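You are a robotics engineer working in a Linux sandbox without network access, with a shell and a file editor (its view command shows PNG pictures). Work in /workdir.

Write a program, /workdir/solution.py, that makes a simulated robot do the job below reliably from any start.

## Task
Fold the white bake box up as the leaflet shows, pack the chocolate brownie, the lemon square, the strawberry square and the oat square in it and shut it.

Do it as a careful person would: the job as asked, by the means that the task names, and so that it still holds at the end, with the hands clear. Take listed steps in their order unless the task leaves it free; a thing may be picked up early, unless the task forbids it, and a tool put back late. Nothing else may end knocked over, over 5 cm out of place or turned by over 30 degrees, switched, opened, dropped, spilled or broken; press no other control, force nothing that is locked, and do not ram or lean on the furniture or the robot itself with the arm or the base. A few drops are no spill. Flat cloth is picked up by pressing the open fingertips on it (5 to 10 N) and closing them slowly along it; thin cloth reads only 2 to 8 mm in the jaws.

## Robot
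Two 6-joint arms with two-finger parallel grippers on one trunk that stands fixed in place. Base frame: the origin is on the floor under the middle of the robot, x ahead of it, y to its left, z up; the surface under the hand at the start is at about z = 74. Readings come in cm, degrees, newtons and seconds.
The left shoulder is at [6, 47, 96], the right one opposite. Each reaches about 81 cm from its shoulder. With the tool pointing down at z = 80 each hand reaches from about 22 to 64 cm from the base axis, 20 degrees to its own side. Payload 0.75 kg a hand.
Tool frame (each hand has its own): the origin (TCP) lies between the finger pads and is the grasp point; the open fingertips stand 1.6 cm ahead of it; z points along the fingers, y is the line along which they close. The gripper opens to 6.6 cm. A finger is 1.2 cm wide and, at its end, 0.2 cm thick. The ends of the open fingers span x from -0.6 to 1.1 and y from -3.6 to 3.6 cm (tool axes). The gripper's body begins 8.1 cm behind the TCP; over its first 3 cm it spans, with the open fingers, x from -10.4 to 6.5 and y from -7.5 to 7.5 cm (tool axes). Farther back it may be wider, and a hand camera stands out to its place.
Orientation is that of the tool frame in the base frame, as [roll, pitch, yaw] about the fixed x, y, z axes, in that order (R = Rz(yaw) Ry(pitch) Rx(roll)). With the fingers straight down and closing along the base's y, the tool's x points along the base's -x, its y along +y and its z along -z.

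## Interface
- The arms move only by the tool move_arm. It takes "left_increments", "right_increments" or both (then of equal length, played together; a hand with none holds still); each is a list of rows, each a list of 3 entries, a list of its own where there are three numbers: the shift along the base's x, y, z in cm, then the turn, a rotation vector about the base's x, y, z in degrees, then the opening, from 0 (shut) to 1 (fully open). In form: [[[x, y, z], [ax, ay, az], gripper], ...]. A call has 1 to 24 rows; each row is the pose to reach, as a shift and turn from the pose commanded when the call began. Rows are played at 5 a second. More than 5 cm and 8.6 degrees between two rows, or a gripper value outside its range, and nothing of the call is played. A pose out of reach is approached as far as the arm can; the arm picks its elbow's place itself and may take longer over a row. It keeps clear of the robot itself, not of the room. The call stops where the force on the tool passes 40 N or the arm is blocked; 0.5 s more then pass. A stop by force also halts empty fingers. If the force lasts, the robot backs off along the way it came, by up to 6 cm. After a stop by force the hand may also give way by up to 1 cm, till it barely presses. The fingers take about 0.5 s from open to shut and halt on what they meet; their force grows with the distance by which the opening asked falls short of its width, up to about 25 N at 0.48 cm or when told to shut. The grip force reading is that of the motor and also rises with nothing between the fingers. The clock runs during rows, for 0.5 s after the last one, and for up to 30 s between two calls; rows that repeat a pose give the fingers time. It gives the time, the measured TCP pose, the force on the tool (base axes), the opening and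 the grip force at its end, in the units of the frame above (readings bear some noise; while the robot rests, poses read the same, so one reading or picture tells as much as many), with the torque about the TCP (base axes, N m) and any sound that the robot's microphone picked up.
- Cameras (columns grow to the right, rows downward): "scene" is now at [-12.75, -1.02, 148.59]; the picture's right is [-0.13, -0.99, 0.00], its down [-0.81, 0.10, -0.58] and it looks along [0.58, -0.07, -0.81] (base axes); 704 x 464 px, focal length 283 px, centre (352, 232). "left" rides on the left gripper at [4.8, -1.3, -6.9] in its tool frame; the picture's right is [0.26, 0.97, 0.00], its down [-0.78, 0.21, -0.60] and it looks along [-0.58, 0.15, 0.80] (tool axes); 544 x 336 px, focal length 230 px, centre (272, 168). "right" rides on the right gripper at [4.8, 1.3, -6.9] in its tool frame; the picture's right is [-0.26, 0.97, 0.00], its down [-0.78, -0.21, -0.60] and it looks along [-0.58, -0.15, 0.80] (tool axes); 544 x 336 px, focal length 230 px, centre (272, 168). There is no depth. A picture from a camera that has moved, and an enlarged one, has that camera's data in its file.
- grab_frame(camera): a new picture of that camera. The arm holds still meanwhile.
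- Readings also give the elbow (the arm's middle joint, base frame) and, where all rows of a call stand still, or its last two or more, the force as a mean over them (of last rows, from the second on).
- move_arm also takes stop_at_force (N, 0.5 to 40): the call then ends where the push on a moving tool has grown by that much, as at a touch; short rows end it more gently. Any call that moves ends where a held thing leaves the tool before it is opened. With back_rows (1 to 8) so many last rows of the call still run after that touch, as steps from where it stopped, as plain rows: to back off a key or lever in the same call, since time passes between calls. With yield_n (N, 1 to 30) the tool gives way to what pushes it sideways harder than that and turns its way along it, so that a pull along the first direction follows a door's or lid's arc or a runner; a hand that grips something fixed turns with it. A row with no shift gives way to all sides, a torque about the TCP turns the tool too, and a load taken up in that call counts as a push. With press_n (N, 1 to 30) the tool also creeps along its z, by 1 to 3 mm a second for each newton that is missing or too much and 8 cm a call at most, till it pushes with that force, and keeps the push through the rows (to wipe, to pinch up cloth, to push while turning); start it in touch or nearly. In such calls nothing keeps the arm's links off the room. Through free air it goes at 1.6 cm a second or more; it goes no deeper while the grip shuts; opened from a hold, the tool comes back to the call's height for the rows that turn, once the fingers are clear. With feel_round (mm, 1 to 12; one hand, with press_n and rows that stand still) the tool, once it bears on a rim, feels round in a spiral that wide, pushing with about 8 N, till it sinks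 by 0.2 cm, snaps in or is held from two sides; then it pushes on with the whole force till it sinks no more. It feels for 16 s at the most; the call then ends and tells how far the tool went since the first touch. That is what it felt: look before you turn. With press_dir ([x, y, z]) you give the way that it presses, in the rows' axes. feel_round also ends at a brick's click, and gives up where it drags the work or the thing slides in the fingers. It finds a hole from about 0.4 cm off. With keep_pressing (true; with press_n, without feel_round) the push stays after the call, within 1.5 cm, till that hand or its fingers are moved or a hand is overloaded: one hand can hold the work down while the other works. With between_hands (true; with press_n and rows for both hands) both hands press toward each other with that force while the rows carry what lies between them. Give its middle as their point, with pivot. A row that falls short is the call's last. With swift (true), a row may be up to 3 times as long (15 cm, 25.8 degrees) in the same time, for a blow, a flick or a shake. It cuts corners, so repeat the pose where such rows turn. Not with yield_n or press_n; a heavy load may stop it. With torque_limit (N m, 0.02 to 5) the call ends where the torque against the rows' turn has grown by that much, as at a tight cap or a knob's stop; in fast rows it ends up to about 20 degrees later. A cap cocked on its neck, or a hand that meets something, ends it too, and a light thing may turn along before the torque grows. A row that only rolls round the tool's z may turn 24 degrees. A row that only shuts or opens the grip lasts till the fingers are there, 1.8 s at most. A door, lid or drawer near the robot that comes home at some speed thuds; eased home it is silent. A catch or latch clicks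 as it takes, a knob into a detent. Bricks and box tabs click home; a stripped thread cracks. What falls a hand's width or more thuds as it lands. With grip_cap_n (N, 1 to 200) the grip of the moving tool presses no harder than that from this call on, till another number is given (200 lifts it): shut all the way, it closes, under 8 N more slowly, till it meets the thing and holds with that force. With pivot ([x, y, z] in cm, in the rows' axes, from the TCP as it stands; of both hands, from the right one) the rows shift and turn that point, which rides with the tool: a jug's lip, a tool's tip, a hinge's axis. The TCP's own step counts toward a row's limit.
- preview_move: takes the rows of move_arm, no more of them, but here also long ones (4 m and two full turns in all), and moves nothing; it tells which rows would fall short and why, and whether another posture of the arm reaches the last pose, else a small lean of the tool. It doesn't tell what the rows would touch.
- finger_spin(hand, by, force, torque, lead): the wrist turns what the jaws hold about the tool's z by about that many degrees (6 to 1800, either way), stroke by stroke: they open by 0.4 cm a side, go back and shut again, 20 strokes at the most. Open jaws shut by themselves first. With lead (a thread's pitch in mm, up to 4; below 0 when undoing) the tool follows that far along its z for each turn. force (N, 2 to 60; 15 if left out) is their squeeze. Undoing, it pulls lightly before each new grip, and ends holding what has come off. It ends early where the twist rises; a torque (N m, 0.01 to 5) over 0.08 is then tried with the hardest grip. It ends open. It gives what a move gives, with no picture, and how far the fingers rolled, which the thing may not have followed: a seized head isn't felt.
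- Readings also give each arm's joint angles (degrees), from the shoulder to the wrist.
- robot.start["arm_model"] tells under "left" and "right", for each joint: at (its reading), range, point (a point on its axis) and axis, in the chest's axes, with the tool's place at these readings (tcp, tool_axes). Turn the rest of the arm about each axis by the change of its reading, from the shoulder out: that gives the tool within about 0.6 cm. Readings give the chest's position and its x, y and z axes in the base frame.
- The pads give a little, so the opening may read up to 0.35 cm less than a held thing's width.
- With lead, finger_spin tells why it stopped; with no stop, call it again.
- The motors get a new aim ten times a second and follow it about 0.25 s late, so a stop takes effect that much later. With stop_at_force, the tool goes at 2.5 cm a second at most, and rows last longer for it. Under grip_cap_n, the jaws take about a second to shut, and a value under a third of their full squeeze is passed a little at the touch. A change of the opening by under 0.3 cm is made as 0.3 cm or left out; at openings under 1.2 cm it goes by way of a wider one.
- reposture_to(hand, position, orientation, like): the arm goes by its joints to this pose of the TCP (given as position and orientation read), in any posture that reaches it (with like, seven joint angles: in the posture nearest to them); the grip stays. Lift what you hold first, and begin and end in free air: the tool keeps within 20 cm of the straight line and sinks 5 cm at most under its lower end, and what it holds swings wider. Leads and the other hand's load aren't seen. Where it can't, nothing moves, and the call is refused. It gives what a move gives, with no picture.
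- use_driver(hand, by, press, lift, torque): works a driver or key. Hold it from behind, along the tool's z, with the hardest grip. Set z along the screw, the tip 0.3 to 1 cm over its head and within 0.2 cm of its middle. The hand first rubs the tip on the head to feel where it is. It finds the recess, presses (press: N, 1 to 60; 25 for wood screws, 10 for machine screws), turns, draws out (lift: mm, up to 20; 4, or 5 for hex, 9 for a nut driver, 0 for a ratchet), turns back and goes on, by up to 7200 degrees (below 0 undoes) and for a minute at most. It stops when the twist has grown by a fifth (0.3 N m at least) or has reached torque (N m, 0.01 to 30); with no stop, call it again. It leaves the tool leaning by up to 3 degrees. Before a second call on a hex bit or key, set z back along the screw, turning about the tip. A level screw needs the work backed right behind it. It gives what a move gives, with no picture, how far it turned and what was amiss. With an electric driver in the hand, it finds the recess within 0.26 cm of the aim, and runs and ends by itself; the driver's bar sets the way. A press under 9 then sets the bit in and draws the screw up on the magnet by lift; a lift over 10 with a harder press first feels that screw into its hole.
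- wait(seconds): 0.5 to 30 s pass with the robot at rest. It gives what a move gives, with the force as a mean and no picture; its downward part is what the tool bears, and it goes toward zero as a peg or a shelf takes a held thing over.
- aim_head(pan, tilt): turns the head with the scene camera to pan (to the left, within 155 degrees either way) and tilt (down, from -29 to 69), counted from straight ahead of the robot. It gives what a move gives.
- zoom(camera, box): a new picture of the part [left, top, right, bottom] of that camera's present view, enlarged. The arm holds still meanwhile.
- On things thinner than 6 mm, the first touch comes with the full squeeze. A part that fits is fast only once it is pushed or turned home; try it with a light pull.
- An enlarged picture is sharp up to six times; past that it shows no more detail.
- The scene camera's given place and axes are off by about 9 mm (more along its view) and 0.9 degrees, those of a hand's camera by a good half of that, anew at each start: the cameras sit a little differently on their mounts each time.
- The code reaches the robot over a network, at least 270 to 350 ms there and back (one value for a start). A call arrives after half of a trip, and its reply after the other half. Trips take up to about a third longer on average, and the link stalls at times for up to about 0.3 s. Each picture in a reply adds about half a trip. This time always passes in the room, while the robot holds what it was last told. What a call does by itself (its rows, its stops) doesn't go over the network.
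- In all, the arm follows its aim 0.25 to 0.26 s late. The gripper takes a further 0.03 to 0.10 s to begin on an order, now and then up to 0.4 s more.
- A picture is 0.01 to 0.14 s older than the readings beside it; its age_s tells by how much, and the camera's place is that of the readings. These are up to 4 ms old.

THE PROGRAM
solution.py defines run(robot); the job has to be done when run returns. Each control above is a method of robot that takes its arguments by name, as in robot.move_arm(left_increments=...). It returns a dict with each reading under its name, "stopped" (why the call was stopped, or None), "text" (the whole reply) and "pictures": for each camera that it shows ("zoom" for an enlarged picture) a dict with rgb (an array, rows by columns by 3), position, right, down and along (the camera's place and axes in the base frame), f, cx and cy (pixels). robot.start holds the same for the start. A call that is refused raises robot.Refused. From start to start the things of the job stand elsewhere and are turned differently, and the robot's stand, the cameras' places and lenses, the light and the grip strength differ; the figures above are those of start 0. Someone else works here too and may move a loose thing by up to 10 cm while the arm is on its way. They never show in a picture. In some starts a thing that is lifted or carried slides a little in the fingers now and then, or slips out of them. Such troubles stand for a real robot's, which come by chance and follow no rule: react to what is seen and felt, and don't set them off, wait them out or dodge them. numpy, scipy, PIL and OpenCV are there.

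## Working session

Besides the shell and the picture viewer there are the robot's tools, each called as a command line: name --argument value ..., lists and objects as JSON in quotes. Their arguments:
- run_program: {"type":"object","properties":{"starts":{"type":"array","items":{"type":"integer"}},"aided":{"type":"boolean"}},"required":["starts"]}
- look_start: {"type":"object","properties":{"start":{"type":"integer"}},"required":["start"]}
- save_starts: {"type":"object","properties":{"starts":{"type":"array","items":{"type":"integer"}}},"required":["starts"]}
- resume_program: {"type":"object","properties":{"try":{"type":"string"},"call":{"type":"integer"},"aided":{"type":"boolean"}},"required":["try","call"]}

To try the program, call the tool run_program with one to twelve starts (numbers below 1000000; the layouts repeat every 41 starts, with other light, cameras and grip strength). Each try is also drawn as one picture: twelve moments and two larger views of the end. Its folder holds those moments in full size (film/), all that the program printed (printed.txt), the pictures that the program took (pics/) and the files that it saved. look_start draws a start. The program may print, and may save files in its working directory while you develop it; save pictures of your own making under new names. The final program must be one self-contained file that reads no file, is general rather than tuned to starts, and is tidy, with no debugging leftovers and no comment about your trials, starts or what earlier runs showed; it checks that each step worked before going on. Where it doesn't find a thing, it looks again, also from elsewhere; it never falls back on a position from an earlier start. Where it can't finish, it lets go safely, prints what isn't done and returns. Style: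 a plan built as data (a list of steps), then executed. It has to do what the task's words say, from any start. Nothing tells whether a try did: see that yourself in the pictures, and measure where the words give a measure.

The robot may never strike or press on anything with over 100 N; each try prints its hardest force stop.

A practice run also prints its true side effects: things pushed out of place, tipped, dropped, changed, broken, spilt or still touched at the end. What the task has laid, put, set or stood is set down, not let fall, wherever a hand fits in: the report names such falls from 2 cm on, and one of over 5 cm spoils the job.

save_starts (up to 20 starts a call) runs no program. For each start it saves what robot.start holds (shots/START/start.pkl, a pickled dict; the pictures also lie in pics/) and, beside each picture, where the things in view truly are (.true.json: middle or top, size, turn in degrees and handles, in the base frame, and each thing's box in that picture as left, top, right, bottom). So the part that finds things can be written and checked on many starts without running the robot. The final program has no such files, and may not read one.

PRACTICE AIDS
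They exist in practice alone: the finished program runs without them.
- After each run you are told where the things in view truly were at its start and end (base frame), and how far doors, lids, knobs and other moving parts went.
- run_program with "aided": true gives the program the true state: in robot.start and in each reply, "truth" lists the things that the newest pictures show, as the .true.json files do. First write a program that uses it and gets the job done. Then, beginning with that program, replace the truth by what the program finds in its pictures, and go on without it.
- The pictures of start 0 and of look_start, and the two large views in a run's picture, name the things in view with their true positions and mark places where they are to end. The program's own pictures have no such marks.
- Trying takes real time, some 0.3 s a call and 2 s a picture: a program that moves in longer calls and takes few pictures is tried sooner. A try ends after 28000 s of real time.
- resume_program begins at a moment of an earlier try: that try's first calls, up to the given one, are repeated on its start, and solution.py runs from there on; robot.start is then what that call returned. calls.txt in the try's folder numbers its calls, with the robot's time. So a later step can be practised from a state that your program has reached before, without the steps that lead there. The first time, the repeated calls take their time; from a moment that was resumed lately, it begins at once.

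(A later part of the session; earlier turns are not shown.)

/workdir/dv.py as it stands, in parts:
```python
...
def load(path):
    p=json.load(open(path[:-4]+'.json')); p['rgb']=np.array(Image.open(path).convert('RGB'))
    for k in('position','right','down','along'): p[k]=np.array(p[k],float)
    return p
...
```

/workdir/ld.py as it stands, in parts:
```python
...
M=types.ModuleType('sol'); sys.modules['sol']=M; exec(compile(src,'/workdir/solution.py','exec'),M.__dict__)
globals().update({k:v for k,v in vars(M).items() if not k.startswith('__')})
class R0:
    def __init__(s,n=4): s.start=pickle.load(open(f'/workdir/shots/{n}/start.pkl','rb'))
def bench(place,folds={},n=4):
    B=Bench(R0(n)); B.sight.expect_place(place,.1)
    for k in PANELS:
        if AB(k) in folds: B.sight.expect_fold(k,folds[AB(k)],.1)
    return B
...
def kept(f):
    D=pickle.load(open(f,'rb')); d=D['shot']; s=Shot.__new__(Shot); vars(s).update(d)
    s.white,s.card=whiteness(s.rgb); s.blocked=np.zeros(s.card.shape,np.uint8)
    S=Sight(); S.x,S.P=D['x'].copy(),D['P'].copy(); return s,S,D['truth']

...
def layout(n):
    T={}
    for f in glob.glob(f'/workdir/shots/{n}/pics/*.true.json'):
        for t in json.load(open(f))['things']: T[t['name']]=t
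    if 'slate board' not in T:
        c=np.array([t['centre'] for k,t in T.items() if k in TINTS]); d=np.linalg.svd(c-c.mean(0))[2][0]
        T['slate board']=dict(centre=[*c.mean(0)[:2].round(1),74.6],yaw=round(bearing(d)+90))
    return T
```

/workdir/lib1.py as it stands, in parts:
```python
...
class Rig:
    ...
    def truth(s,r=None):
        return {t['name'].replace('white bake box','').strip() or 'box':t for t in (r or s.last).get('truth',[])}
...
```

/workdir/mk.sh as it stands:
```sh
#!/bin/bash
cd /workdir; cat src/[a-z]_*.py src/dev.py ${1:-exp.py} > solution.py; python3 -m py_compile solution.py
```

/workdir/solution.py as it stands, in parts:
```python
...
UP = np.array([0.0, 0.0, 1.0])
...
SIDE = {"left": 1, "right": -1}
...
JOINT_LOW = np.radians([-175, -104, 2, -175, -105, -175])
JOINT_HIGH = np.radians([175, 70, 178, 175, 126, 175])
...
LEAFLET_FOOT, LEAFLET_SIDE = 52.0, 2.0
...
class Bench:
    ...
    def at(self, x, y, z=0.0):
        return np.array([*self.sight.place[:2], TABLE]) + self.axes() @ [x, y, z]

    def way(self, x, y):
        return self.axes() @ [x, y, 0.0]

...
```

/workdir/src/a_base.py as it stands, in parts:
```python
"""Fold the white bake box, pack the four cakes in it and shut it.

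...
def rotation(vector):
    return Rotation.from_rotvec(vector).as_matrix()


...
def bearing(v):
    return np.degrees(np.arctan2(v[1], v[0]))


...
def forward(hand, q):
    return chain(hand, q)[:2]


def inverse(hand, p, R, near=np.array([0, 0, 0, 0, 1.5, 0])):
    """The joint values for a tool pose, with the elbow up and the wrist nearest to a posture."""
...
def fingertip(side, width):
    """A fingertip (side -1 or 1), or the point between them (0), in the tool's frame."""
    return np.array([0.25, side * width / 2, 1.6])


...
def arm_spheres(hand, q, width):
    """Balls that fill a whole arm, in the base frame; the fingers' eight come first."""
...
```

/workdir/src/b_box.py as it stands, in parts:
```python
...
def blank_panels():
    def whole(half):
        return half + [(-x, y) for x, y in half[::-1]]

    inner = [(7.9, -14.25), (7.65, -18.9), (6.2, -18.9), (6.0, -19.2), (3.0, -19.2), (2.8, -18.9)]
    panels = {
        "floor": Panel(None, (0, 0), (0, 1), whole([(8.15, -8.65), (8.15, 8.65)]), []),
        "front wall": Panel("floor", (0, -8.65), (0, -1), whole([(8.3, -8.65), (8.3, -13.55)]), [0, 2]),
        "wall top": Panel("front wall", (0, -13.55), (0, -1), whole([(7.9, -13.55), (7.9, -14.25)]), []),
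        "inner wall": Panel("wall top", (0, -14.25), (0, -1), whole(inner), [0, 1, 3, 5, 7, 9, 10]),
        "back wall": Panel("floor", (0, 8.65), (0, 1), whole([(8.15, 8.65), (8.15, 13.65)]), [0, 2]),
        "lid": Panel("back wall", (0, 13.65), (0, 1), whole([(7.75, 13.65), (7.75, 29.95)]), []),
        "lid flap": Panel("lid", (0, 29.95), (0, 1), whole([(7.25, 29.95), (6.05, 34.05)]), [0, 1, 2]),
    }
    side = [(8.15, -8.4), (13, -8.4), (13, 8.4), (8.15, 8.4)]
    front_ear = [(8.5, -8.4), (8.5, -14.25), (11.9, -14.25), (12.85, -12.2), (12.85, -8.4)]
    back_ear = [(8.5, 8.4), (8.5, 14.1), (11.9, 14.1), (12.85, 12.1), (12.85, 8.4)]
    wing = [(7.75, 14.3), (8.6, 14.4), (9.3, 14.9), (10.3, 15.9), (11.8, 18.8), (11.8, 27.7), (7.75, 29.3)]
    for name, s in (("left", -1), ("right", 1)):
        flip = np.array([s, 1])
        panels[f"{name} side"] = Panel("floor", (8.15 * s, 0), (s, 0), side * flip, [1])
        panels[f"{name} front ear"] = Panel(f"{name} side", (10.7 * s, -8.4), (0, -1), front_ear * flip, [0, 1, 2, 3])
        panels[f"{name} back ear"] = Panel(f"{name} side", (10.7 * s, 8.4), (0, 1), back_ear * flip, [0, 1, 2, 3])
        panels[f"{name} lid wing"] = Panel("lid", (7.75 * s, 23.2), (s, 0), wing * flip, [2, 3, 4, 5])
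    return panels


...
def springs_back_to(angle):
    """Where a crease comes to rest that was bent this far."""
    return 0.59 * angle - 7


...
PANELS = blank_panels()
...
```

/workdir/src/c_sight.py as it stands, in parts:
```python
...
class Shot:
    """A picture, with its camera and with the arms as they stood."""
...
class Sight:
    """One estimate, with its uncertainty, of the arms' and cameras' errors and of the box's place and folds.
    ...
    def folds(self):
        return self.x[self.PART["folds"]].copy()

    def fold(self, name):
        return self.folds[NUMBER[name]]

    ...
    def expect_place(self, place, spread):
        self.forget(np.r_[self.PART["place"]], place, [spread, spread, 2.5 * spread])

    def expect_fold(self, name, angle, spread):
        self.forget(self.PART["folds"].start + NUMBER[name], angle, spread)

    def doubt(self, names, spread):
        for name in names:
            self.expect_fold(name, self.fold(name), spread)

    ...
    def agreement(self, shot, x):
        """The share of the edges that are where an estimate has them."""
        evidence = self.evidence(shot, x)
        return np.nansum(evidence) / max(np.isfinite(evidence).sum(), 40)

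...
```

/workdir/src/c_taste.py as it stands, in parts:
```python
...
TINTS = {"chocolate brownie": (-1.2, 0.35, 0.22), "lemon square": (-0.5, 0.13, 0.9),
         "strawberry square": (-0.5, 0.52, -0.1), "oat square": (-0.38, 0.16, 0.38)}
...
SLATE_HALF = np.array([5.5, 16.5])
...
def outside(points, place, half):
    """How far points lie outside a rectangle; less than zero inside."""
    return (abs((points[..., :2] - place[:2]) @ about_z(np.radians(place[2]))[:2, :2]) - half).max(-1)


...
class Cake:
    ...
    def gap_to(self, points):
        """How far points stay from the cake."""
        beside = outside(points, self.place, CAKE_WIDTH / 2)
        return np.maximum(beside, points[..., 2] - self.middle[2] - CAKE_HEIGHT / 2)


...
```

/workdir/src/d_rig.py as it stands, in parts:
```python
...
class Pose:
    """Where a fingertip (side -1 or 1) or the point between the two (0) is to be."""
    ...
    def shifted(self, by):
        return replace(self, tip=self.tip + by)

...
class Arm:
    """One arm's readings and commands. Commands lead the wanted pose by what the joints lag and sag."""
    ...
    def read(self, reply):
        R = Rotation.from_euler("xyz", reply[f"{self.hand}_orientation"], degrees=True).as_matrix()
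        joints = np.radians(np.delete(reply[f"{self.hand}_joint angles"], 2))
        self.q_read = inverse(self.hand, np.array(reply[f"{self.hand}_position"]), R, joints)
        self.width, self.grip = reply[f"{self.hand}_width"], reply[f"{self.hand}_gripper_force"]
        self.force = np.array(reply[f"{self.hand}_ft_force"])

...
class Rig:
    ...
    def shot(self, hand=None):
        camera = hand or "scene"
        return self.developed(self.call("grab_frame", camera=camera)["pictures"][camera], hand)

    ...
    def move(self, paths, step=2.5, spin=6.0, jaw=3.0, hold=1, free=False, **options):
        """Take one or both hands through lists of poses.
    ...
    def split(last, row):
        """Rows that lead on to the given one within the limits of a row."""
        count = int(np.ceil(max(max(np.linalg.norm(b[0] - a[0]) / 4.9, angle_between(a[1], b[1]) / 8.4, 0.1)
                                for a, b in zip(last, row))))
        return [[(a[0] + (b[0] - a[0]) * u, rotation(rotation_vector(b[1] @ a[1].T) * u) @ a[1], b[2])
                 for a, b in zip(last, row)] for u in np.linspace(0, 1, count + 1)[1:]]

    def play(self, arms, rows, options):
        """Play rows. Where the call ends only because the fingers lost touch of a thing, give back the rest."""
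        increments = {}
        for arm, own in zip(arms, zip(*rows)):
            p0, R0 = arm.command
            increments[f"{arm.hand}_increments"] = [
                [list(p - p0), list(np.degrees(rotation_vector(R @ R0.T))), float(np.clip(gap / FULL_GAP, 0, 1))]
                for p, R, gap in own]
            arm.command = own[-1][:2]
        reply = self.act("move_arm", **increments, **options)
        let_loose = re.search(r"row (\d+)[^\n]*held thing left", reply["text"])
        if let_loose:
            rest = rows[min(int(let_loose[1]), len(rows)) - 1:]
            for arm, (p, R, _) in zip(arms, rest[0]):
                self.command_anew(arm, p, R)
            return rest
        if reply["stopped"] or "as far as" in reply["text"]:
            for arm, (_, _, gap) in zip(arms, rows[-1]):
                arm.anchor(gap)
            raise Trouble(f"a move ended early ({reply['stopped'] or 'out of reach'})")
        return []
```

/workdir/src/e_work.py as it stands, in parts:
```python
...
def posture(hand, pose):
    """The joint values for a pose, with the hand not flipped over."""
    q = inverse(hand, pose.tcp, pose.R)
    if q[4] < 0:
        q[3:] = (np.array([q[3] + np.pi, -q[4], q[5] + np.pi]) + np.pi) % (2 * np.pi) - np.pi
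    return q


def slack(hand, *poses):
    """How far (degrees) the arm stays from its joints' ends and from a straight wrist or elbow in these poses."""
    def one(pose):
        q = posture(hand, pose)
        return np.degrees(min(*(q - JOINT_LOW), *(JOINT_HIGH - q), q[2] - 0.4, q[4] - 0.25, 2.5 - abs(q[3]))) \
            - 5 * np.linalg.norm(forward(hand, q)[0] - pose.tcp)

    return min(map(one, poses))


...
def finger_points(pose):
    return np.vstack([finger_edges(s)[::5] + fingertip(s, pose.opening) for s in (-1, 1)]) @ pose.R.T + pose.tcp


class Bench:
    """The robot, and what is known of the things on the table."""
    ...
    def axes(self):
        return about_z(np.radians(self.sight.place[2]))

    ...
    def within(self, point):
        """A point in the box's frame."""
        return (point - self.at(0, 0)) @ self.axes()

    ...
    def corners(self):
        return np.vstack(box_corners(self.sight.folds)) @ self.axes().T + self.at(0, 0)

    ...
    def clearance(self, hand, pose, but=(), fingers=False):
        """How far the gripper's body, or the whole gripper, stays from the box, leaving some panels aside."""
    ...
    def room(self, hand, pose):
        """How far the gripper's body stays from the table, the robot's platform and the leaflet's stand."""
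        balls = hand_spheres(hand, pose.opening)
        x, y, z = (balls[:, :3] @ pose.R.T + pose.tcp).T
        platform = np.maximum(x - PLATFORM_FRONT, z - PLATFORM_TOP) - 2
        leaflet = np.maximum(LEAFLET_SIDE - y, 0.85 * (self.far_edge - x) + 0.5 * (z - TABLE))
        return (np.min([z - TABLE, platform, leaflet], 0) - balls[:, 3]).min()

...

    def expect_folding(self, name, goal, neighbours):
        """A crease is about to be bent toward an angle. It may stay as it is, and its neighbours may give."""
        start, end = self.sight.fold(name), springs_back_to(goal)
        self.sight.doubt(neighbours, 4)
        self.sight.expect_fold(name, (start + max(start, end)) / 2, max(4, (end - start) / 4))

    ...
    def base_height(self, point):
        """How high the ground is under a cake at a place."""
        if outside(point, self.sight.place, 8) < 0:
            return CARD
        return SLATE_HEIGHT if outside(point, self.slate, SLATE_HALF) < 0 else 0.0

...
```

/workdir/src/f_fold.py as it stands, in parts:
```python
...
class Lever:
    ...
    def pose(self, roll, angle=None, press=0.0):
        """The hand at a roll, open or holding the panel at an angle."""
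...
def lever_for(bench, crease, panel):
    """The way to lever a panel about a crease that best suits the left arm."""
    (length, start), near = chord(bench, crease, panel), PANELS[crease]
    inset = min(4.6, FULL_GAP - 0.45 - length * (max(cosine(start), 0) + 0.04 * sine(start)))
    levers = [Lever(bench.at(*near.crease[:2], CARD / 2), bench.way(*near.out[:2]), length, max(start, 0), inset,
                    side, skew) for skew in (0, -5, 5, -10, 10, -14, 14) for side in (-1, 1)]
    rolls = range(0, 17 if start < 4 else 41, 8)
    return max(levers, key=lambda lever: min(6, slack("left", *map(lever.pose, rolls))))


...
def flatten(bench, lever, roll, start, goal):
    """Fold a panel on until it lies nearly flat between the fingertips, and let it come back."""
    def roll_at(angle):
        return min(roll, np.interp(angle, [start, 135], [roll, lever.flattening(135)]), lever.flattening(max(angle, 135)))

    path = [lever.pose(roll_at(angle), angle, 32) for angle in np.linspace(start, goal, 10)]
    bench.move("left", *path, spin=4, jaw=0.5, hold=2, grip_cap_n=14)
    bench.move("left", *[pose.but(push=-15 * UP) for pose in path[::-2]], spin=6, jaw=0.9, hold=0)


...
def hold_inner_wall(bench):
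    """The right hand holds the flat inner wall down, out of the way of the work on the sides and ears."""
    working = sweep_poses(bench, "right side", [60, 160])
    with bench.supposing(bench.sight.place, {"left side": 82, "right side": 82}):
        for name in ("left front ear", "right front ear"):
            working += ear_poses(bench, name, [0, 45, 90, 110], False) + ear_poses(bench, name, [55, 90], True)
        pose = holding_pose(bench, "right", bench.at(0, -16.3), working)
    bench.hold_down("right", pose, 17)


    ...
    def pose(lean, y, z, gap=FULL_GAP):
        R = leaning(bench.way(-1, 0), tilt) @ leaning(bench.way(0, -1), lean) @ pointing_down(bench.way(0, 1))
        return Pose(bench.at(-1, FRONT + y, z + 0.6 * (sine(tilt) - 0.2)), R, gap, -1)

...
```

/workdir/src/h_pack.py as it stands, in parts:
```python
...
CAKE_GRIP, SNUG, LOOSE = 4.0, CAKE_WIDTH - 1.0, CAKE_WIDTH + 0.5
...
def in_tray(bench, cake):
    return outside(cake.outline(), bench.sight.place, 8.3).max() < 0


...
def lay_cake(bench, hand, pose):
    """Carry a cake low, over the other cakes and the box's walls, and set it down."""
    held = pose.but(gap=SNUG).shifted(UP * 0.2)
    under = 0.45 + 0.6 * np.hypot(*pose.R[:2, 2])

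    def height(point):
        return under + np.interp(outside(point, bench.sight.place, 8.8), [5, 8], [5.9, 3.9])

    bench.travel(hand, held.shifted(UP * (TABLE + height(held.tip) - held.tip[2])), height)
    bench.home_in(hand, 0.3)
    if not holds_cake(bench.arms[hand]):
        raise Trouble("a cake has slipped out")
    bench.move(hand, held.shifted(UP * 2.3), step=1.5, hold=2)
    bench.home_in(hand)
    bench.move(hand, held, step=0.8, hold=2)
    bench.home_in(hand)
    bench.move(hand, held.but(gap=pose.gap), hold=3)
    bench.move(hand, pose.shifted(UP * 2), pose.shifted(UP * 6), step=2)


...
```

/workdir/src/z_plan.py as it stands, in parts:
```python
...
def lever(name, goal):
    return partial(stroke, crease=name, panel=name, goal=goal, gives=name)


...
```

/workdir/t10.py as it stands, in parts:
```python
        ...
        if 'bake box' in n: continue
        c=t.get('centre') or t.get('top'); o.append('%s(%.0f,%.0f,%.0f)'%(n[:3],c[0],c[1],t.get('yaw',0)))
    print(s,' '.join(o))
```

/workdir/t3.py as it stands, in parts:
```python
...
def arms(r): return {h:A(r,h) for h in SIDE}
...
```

```bash
cd /workdir; cat > src/dev.py <<'EOF'
import pickle, builtins, os, time, traceback
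np.set_printoptions(precision=2,suppress=True,linewidth=170)
MOCK=os.getcwd()=='/tmp/mock'
_log=open('log.txt','w'); _det=open('detail.txt','w')
def det(*a): builtins.print(*a,file=_det,flush=True)
def log(*a): builtins.print(*a,file=_log,flush=True); det('#',*a)
def print(*a): builtins.print(*a); log('PRINT',*a)
class Spy:
    def __init__(s,robot,n=0): s.r=robot; s.n=n; s.start=robot.start; s.Refused=robot.Refused; s.truth={}; s.age={}; s.note(robot.start)
    def note(s,r):
        for t in r.get('truth',[]): k=t['name'].replace('white bake box','').strip() or 'box'; s.truth[k]=t; s.age[k]=s.n
    def __getattr__(s,k):
        def f(**a):
            r=getattr(s.r,k)(**a); s.n+=k!='preview_move'; s.note(r)
            ex=[l for l in r['text'].split('\n') if not l.startswith(('time','left_','right_','chest','head','left joints','right joints','stops so far'))]
            if ex and k not in('grab_frame','zoom'): (det if 'held thing' in ex[0] and len(ex)==1 else log)('  !!',s.n,' '.join(ex)[:110])
            return r
        return f
AB=lambda k:''.join(w[0] for w in k.split()) if k!='lid' else k
def tangles(B): return {k:t['now'] for k,t in B.rig.robot.truth.items() if 'now' in t}
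def boxerr(B):
    b=B.rig.robot.truth.get('box')
    return ' box %s%s'%(','.join('%.1f'%x for x in np.r_[b['centre'][:2],b['yaw']]-B.sight.place),' z%.1f t%d'%(b['centre'][2],b['tilt']) if b['tilt'] or b['centre'][2]>74.25 else '') if b else ''
def state(B,tag,hands):
    s=''
    for h in hands:
        a=B.arms[h]; n=a.now(a.wanted.side); RB=B.axes()
        f=lambda v,p:','.join('%.*f'%(p,x) for x in v); s+=' %s %s e %s w%.2f g%.0f F%s'%(h[0].upper(),f((n.tip-B.at(0,0))@RB,1),f((n.tcp-a.wanted.tcp)@RB,1),a.width,a.grip,f(a.force@RB,0))
    now={AB(k):round(v) for k,v in tangles(B).items()}; old=DEV.get('old',{}); DEV['old']=now
    det(B.rig.robot.n,tag+s+boxerr(B),' '.join('%s=%d'%(k,v) for k,v in now.items() if v!=old.get(k,0)))
DEV={}
def save(B,name):
    r=B.rig.robot
    D=dict(B={k:v for k,v in vars(B).items() if k not in('rig','sight','arms','overview','cakes','holding')},holding=B.holding and B.holding.__name__,cakes={k:vars(c) for k,c in B.cakes.items()},sight=vars(B.sight),arms={h:{k:(vars(v) if k=='wanted' else v) for k,v in vars(a).items() if k!='sight'} for h,a in B.arms.items()},overview=vars(B.overview),n=r.n,truth=r.truth)
    os.makedirs('ck',exist_ok=True); pickle.dump(D,open('ck/%s.pkl'%name,'wb'))
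def restore(B,path):
    D=pickle.load(open('/workdir/runs/'+path+'.pkl','rb')); vars(B).update(D['B']); vars(B.sight).update(D['sight'])
    B.holding=D['holding'] and globals()[D['holding']]; B.cakes={k:Cake(**c) for k,c in D['cakes'].items()}
    for h,a in D['arms'].items(): vars(B.arms[h]).update(a); B.arms[h].wanted=Pose(**a['wanted'])
    B.overview=Shot.__new__(Shot); vars(B.overview).update(D['overview']); B.rig.robot.n=D['n']; B.rig.robot.truth={**D['truth'],**B.rig.robot.truth}
def keep(B,shot,tag,x,P):
    if MOCK: return
    os.makedirs('keep',exist_ok=True)
    d={k:v for k,v in vars(shot).items() if k not in('card','blocked','rgb')}; d['png']=cv2.imencode('.png',shot.rgb)[1]
    pickle.dump(dict(shot=d,x=x,P=P,after=B.sight.x.copy(),truth=dict(B.rig.robot.truth),white=B.white),open('keep/%04d_%s.pkl'%(B.rig.robot.n,tag),'wb'))
def patch(cls,name):
    def deco(f):
        old=getattr(cls,name); setattr(cls,name,lambda *a,**k:f(old,*a,**k))
    return deco
@patch(Rig,'move')
def _(old,s,paths,**k):
    import sys; fr=sys._getframe(2)
    while fr.f_code.co_name in('move','<lambda>','_'): fr=fr.f_back
    try: return old(s,paths,**k)
    finally: state(DEV['B'],fr.f_code.co_name,paths)
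@patch(Sight,'see')
def _(old,S,shot):
    B=DEV['B']; x,P=S.x.copy(),S.P.copy(); doubt=S.doubtful; ok=old(S,shot); keep(B,shot,shot.hand or 'see',x,P)
    if shot.hand: det('see',shot.hand,ok); return ok
    T=tangles(B); r=B.rig.robot; out=[]
    for k,name in enumerate(PANELS):
        t=T.get(name); fresh=t is not None and r.age.get(name,-9)>=r.n-1; e=S.folds[k]
        if doubt[k] and abs(e-DEV.get(name,0))>1.5 or abs(e-DEV.get(name,0))>3 or fresh and abs(t-e)>3: out.append('%s=%.0f'%(AB(name),e)+('(%.0f%s)'%(t,'' if fresh else '?') if t is not None and abs(t-e)>2 else '')); DEV[name]=e
    log(' ',r.n,'see %.2f'%(S.agreement(shot,S.x) if not MOCK else 1) if ok else 'SEE FAILED',('at %.1f,%.1f,%.0f'%tuple(S.place) if np.abs(S.place-DEV.get('at',0)).max()>.6 else '')+boxerr(B),*out); DEV['at']=S.place
    return ok
@patch(Bench,'find_cakes')
def _(old,B):
    try: old(B)
    finally:
        keep(B,B.overview,'cakes',B.sight.x.copy(),B.sight.P.copy()); T=B.rig.robot.truth
        log('  cakes',' '.join('%s %.1f,%.1f,%.0f f%.2f'%(k[:3],*(B.within(c.middle)[:2] if in_tray(B,c) else c.middle[:2]),c.yaw,c.fit)+(' (%.1f,%.1f)'%tuple((T[k]['centre']-c.middle)[:2]) if k in T else '') for k,c in B.cakes.items()),'slate',B.slate,'edge',B.near_edge)
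_perform=perform
def perform(B,step):
    k=DEV['k']=DEV.get('k',-1)+1
    if k==0:
        B.rig.robot=Spy(B.rig.robot); DEV['B']=B; DEV['t']=time.time()
        if RESUME: restore(B,'%s/ck/%02d'%RESUME)
    if RESUME and k<RESUME[1]: return
    if k>=STOP: raise SystemExit
    if B.overview: save(B,'%02d'%k)
    log('== %d %s call %d t%d'%(k,step.name,B.rig.robot.n,time.time()-DEV['t']))
    _perform(B,step)
_run=run
def run(robot):
    try: _run(robot)
    except SystemExit: save(DEV['B'],'%02d'%DEV['k']); log('== stop',DEV['k'],'call',DEV['B'].rig.robot.n)
    except Exception:
        log('CRASH',' | '.join(l.strip()[-100:] for l in traceback.format_exc().split('\n') if 'File' in l or not l.startswith(' '))[-600:])
        if MOCK: raise
    log('end call',DEV['B'].rig.robot.n,'t%d'%(time.time()-DEV['t']))
RESUME=None; STOP=99
EOF
echo "" > exp.py
cat > mock.py <<'EOF'
"""kinematic dry run of the whole plan: python3 mock.py start"""
import sys,glob,json
from ld import *
n=int(sys.argv[1]); T=layout(n); LIM={}
def flag(kind,v):
    k=(M.DEV['k'],kind); LIM[k]=min(LIM.get(k,9),v)
class Robot:
    class Refused(Exception): pass
    def __init__(s):
        s.start=pickle.load(open(f'/workdir/shots/{n}/start.pkl','rb')); s.start.pop('truth',0); S=Sight(); s.arms={h:Arm(h,S,s.start) for h in SIDE}
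        s.pose={h:forward(h,a.q_read) for h,a in s.arms.items()}; s.q={h:a.q_read for h,a in s.arms.items()}; s.g={h:1 for h in SIDE}
    def reply(s):
        r=dict(stopped=None,text='time')
        for h,(p,R) in s.pose.items():
            q=s.q[h]=inverse(h,p,R,s.q[h])
            r.update({h+'_position':list(p),h+'_orientation':list(Rotation.from_matrix(R).as_euler('xyz',degrees=True)),h+'_joint angles':list(np.degrees(np.insert(q,2,0))),h+'_width':s.g[h]*6.6,h+'_gripper_force':0,h+'_ft_force':[0,0,18],h+'_torque':[0,0,0]})
        return r
    def move_arm(s,**k):
        B=M.DEV['B']
        for h in SIDE:
            rows=k.get(h+'_increments')
            if rows:
                assert len(rows)<=24; p,R=s.pose[h]
                for d,a,g in rows:
                    s.pose[h]=(p+d,rotation(np.radians(a))@R); s.g[h]=g; q=s.q[h]=inverse(h,*s.pose[h],s.q[h])
                    flag(h+' joint',np.degrees(min(*(q-JOINT_LOW),*(JOINT_HIGH-q)))); flag(h+' reach',.05-np.linalg.norm(forward(h,q)[0]-s.pose[h][0]))
                    po=Pose(s.pose[h][0]+s.pose[h][1]@fingertip(0,0),s.pose[h][1],g*6.6)
                    if M.DEV['k']>1:
                        flag(h+' room',B.room(h,po)+2.5)
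                        if M.DEV['k'] not in(19,20,22): flag(h+' box',B.clearance(h,po,[M.DEV.get('moving','')])+.3)
                        a,b=(arm_spheres(x,s.q[x],s.g[x]*6.6) for x in SIDE); flag('apart',(np.linalg.norm(a[:,None,:3]-b[:,:3],axis=2)-a[:,None,3]-b[:,3]).min())
                        pts=finger_points(po); flag(h+' slate',np.maximum(outside(pts,B.slate,SLATE_HALF),pts[:,2]-75.2).min())
                        if M.DEV['k']!=21: flag(h+' cake',min(c.gap_to(pts).min() for c in B.cakes.values()))
        r=s.reply()
        for h,a in B.arms.items():
            if h+'_increments' in k:
                p,R=forward(h,a.q_wanted)
                r.update({h+'_position':list(p),h+'_orientation':list(Rotation.from_matrix(R).as_euler('xyz',degrees=True)),h+'_width':4.3 if a.wanted.gap==SNUG else a.wanted.opening})
        if k.get('grip_cap_n')==6: r['text']+='\nheard: click, click'
        return r
    def reposture_to(s,hand,position,orientation,like=None): s.pose[hand]=(np.array(position),Rotation.from_euler('xyz',orientation,degrees=True).as_matrix()); return s.reply()
    def aim_head(s,**k): return s.reply()
    def grab_frame(s,camera): return dict(text='',pictures={camera:s.start['pictures'][camera]})
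    def zoom(s,camera,box): return dict(text='',pictures={'zoom':s.start['pictures']['scene']})
CAKES={k:Cake(np.array(T[k]['centre']),T[k]['yaw'],.8) for k in TINTS}
def survey(B,_):
    b=T['white bake box']; B.sight.expect_place([*b['centre'][:2],b['yaw']],.1); B.white=dict.fromkeys(['left','right',None]); B.overview=B.rig.shot()
    sl=T['slate board']; B.slate=np.array([*sl['centre'][:2],sl['yaw']])
    B.near_edge={3:29.5}.get(n,17); B.far_edge=max(LEAFLET_FOOT,B.corners()[:,0].max()-5)
M.survey=survey
Bench.find_cakes=lambda B:setattr(B,'cakes',dict(CAKES))
Sight.evidence=lambda S,shot,x:np.ones(50)
Sight.block_arms=lambda S,shot:None
def look(B):
    S=B.sight
    if len(B.guesses)>1: [S.expect_fold(k,v,.1) for k,v in B.guesses[0].items()]
    B.guesses=[{}]
    for k,v in M.DEV.pop('ends',{}).items(): S.expect_fold(k,v,.1)
    S.expect_place(S.place,.1); S.doubt(PANELS,.1); return True
Bench.look=look
@patch(Bench,'expect_folding')
def _(old,B,name,goal,nb):
    a=B.sight.fold(name); M.DEV['moving']=name; M.DEV.setdefault('ends',{})[name]=max(a,min(a+50,springs_back_to(goal)-{'back wall':7}.get(name,0),{'left side':84,'right side':84}.get(name,99))); old(B,name,goal,nb)
M.fit_cake=lambda S,shot,w,middle,reach:min(CAKES.values(),key=lambda c:np.linalg.norm(c.middle-middle))
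tk,ly=M.take_cake,M.lay_cake
def take(B,cake,way): M.DEV['cake']=[k for k,c in CAKES.items() if c is cake][0]; log('  take',M.DEV['cake'],way); PK.append('%s%s%d:%.2f'%(M.DEV['cake'][0],way.hand[0].upper(),way.lean,way.merit)); return tk(B,cake,way)
def lay(B,h,pose):
    ly(B,h,pose); m=pose.tip-.8*pose.R[:,2]*[1,1,0]; m[2]=74+B.base_height(m)+1; CAKES[M.DEV['cake']]=Cake(m,bearing(pose.R[:,1]),.8)
M.take_cake,M.lay_cake=take,lay; PK=[]; PL=[]
br=M.bring
def bring_(B,goal):
    t='%.0f,%.0f,%.0f'%tuple(goal)
    if t not in PL[-1:]: PL.append(t)
    br(B,goal)
M.bring=bring_
M.run(Robot()); sys.stdout.write('%d %s | %s | %s\n'%(n,' '.join(PL),' '.join(PK),'; '.join('%d %s %.1f'%(*k,v) for k,v in LIM.items() if v<0)))
EOF
python3 - <<'EOF'
s=open('/workdir/ld.py').read()
s=s.replace("globals().update({k:v for k,v in vars(M).items() if not k.startswith('__')})","globals().update({k:v for k,v in vars(M).items() if not k.startswith('__') and k!='print'})")
s=s.replace("s=Shot.__new__(Shot); vars(s).update(d)\n","s=Shot.__new__(Shot); vars(s).update(d)\n    if 'png' in d: s.rgb=cv2.imdecode(d['png'],1)\n")
s=s.replace("S.x,S.P=D['x'].copy(),D['P'].copy(); return","S.x,S.P=D['x'].copy(),D['P'].copy(); S.D=D; return")
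open('/workdir/ld.py','w').write(s)
EOF
./mk.sh; time python3 mock.py 4 2>&1 | tail -8 | cut -c1-600; python3 -c "
from ld import *
print(layout(4)['slate board'], layout(0)['slate board'])"
```

```text
The box is folded, packed and shut.
4 38,25,0 35,14,10 40,15,0 31,4,0 | cR12:0.79 lR1:0.78 sR-1:0.94 oR-1:0.78 | 10 left joint -37.4; 10 left box -0.5; 11 left joint -44.8; 14 apart -0.4; 16 left box -1.2; 20 right cake -0.7
{'name': 'slate board', 'centre': [55.6, -27.3, 74.6], 'size': [11.0, 33.0, 1.2], 'yaw': -175.0, 'tilt': 0, 'foot_top_z': [74.0, 75.2], 'box': [153, 164, 168, 186]} {'name': 'slate board', 'centre': [43.8, -15.3, 74.6], 'size': [11.0, 33.0, 1.2], 'yaw': 68.0, 'tilt': 0, 'foot_top_z': [74.0, 75.2], 'box': [20, 0, 148, 119]}
real	0m20.841s
user	0m20.578s
sys	0m0.266s
```

```bash
cd /workdir; python3 - <<'EOF'
s=open('mock.py').read()
s=s.replace("""    k=(M.DEV['k'],kind); LIM[k]=min(LIM.get(k,9),v)""","""    k=(M.DEV['k'],kind)
    if v<min(0,LIM.get(k,9)):
        fr=sys._getframe(1)
        while fr.f_code.co_name in('move','<lambda>','_','play','act','call','f','move_arm'): fr=fr.f_back
        WHO[k]=fr.f_code.co_name+'<'+fr.f_back.f_code.co_name+(str(np.degrees(RB.q[kind.split()[0]]).round()) if 'joint' in kind else '')
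    LIM[k]=min(LIM.get(k,9),v)
WHO={}""")
s=s.replace("M.run(Robot());","RB=Robot(); M.run(RB);").replace("'%d %s %.1f'%(*k,v)","'%d %s %.1f %s'%(*k,v,WHO[k])")
open('mock.py','w').write(s)
EOF
for n in 4 3; do (python3 mock.py $n 2>&1 | tail -2 | cut -c1-900) & done; wait
```

```text
The box is folded, packed and shut.
4 38,25,0 35,14,10 40,15,0 31,4,0 | cR12:0.79 lR1:0.78 sR-1:0.94 oR-1:0.78 | 10 left joint -37.4 stroke<perform[  35.   38.  111.   77.   32. -212.]; 10 left box -0.5 stroke<perform; 11 left joint -44.8 stroke<perform[  29.   35.  117.   78.   35. -220.]; 14 apart -0.4 press_tabs_home<roll_front; 16 left box -1.2 stroke<perform; 20 right cake -0.7 take_cake<take
The box is folded, packed and shut.
3 44,27,0 44,30,0 36,16,10 43,17,0 38,18,0 | sL-36:0.34 oL12:0.79 cR12:0.79 cL12:0.79 lR12:0.79 lL12:0.79 | 4 right slate -0.1 bear_down<hold_down; 10 left joint -35.2 stroke<perform[  25.   41.  105.   67.   39. -210.]; 10 left box -0.6 stroke<perform; 11 left joint -34.4 stroke<perform[  21.   38.  109.   60.   39. -209.]; 16 left box -1.5 stroke<perform; 20 right cake -0.6 take_cake<take; 20 left cake -0.7 take_cake<take
```

```bash
cd /workdir; cat > sub.py <<'EOF'
def sub(f,a,b,n=1):
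    f='/workdir/'+f; s=open(f).read(); assert a in s,(f,a); open(f,'w').write(s.replace(a,b,n))
EOF
python3 - <<'EOF'
from sub import sub
sub('src/e_work.py','''    """How far (degrees) the arm stays from its joints' ends and from a straight wrist or elbow in these poses."""
    def one(pose):
        q = posture(hand, pose)
        return np.degrees(min(*(q - JOINT_LOW), *(JOINT_HIGH - q), q[2] - 0.4, q[4] - 0.25, 2.5 - abs(q[3]))) \\
            - 5 * np.linalg.norm(forward(hand, q)[0] - pose.tcp)

    return min(map(one, poses))
''','''    """How far (degrees) the arm stays from its joints' ends and from a straight wrist or elbow along these poses."""
    q, least = posture(hand, poses[0]), np.inf
    for pose in poses:
        q = inverse(hand, pose.tcp, pose.R, q)
        margin = min(*(q - JOINT_LOW), *(JOINT_HIGH - q), q[2] - 0.4, q[4] - 0.25, 2.5 - abs(q[3]))
        least = min(least, np.degrees(margin) - 5 * np.linalg.norm(forward(hand, q)[0] - pose.tcp))
    return least
''')
sub('src/f_fold.py','''    rolls = range(0, 17 if start < 4 else 41, 8)
    return max(levers, key=lambda lever: min(6, slack("left", *map(lever.pose, rolls))))
''','''
    def merit(lever):
        poses = [lever.pose(roll) for roll in range(0, 41, 8)]
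        return min(6, slack("left", *poses[:3 if start < 4 else 6])), -abs(lever.skew), slack("left", *poses)

    return max(levers, key=merit)
''')
s=open('mock.py').read()
a=s.index("                    po=Pose(s.pose"); b=s.index("        r=s.reply()\n        for h,a in B.arms")
s=s[:a]+s[b:]
s=s.replace("CAKES={k:Cake","""@patch(Arm,'command_for')
def _(old,arm,po):
    c=old(arm,po); B=M.DEV['B']; h=arm.hand; k=M.DEV['k']
    if k>1:
        flag(h+' room',B.room(h,po)+2)
        if k not in(18,19,21): flag(h+' box',B.clearance(h,po,[M.DEV.get('moving','')]))
        a,b=(arm_spheres(x,y.q_wanted,y.wanted.opening) for x,y in B.arms.items()); flag('apart',(np.linalg.norm(a[:,None,:3]-b[:,:3],axis=2)-a[:,None,3]-b[:,3]).min())
        pts=finger_points(po); flag(h+' slate',np.maximum(outside(pts,B.slate,SLATE_HALF),pts[:,2]-75.2).min()-.2*(k!=20))
        if k!=20: flag(h+' cake',min(c.gap_to(pts).min() for c in B.cakes.values())-.5)
        if sys._getframe(4).f_code.co_name=='travel' or sys._getframe(5).f_code.co_name=='travel': flag(h+' travel',B.clearance(h,po,fingers=True)-.2)
    return c
CAKES={k:Cake""",1).replace("'f','move_arm')","'f','move_arm','<listcomp>')")
s=s.replace("        if sys._getframe(4).f_code.co_name=='travel' or sys._getframe(5).f_code.co_name=='travel':","        if 'travel' in [sys._getframe(i).f_code.co_name for i in range(2,8)]:")
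open('mock.py','w').write(s)
EOF
./mk.sh; time (seq 0 19 | xargs -P2 -I{} sh -c 'python3 mock.py {} 2>&1 | grep -v "^The box is" | tail -2 | cut -c1-500')
```

```text
0 38,25,0 35,14,10 40,15,0 35,6,0 | cR12:0.79 lR12:0.79 sR-1:0.78 oL20:0.41 | 20 right travel -0.0 travel<park
1 38,25,0 38,27,0 31,14,10 40,15,0 31,15,0 | cR20:0.41 lR12:0.70 sL-36:0.33 oL12:0.79 | 20 left travel -2.6 travel<park
2 38,25,0 35,14,10 40,15,0 31,4,0 | cR20:0.46 lR12:0.79 sR-1:0.94 oR-1:0.78 | 20 right travel -0.3 travel<park
3 44,27,0 44,30,0 36,16,10 43,17,0 38,18,0 | sL-36:0.34 oL12:0.79 cR12:0.79 cL12:0.79 lR12:0.79 lL12:0.79 | 10 left box -0.0 slide<bring; 20 left travel -2.6 travel<park
4 38,25,0 35,14,10 40,15,0 31,4,0 | cR12:0.79 lR1:0.78 sR-1:0.94 oR-1:0.78 | 20 right travel -0.8 travel<park
5 38,25,0 35,14,10 40,15,0 31,4,0 | cR12:0.79 lR1:0.78 sR-1:0.94 oR-1:0.78 | 20 right travel -0.8 travel<park
6 38,25,0 35,14,10 40,15,0 31,4,0 | cR12:0.79 lR1:0.78 sR-1:0.94 oR-1:0.78 | 20 right travel -0.8 travel<park
7 38,25,0 35,14,10 40,15,0 31,4,0 | cR12:0.79 lR1:0.78 sR-1:0.94 oR-1:0.78 | 20 right travel -0.8 travel<park
8 38,25,0 35,14,10 40,15,0 31,4,0 | cR12:0.79 lR1:0.78 sR-1:0.94 oR-1:0.78 | 20 right travel -0.8 travel<park
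9 38,25,0 35,14,10 40,15,0 31,7,0 | cR20:0.41 lR12:0.74 sR1:0.90 oR-1:0.78 | 20 right travel -0.3 travel<park
10 38,25,0 35,14,10 40,15,0 31,4,0 | cR20:0.46 lR12:0.79 sR-1:0.94 oR-1:0.78 | 20 right travel -0.3 travel<park
11 38,25,0 35,14,10 40,15,0 31,4,0 | cR12:0.79 lR1:0.78 sR-1:0.94 oR-1:0.78 | 20 right travel -0.8 travel<park
12 38,25,0 35,14,10 40,15,0 35,4,0 | cR-1:0.94 lR-1:0.78 sR12:0.79 oR-31:0.28 | 20 right travel -2.8 travel<park
13 38,25,0 35,14,10 40,15,0 31,4,0 | cR12:0.79 lR1:0.78 sR-1:0.94 oR-1:0.78 | 20 right travel -0.8 travel<park
14 38,25,0 33,17,20 40,15,0 35,16,0 | cR20:0.46 lL-36:0.34 sL12:0.74 oL1:0.85 | 20 left travel -2.6 travel<park
15 38,25,0 35,14,10 40,15,0 31,4,0 | cR12:0.79 lR1:0.78 sR-1:0.94 oR-1:0.78 | 20 right travel -0.8 travel<park
16 38,25,0 35,14,10 40,15,0 31,8,0 | cR20:0.41 lR12:0.74 sR1:0.90 oR-1:0.78 | 20 right travel -0.2 travel<park
17 38,25,0 35,14,10 40,15,0 31,4,0 | cR12:0.79 lR1:0.78 sR-1:0.94 oR-1:0.78 | 20 right travel -0.8 travel<park
18 38,25,0 35,14,10 40,15,0 31,10,0 | cL12:0.56 lR20:0.46 sR12:0.79 oR-1:0.78 | 20 left travel -0.5 travel<park
19 38,25,0 35,14,10 40,15,0 31,4,0 | cR12:0.79 lR1:0.78 sR-1:0.94 oR-1:0.78 | 20 right travel -0.8 travel<park
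real	4m3.698s
user	7m49.980s
sys	0m4.044s
```

```bash
cd /workdir; python3 - <<'EOF'
from sub import sub
sub('src/h_pack.py','''    bench.move(hand, pose.shifted(UP * 2), pose.shifted(UP * 6), step=2)
''','''    from_lid = bench.way(0, min(0.0, -7 - bench.within(pose.tip)[1]))
    bench.move(hand, pose.shifted(UP * 2), pose.shifted(UP * 6), pose.shifted(UP * 7 + from_lid), step=2)
''')
EOF
./mk.sh; for n in 12 14; do (python3 mock.py $n 2>&1 | tail -1 | cut -c1-400) & done; wait
```

```text
12 38,25,0 35,14,10 40,15,0 35,4,0 | cR-1:0.94 lR-1:0.78 sR12:0.79 oR-31:0.28 | 
14 38,25,0 33,17,20 40,15,0 35,16,0 | cR20:0.46 lL-36:0.34 sL12:0.74 oL1:0.85 | 
```

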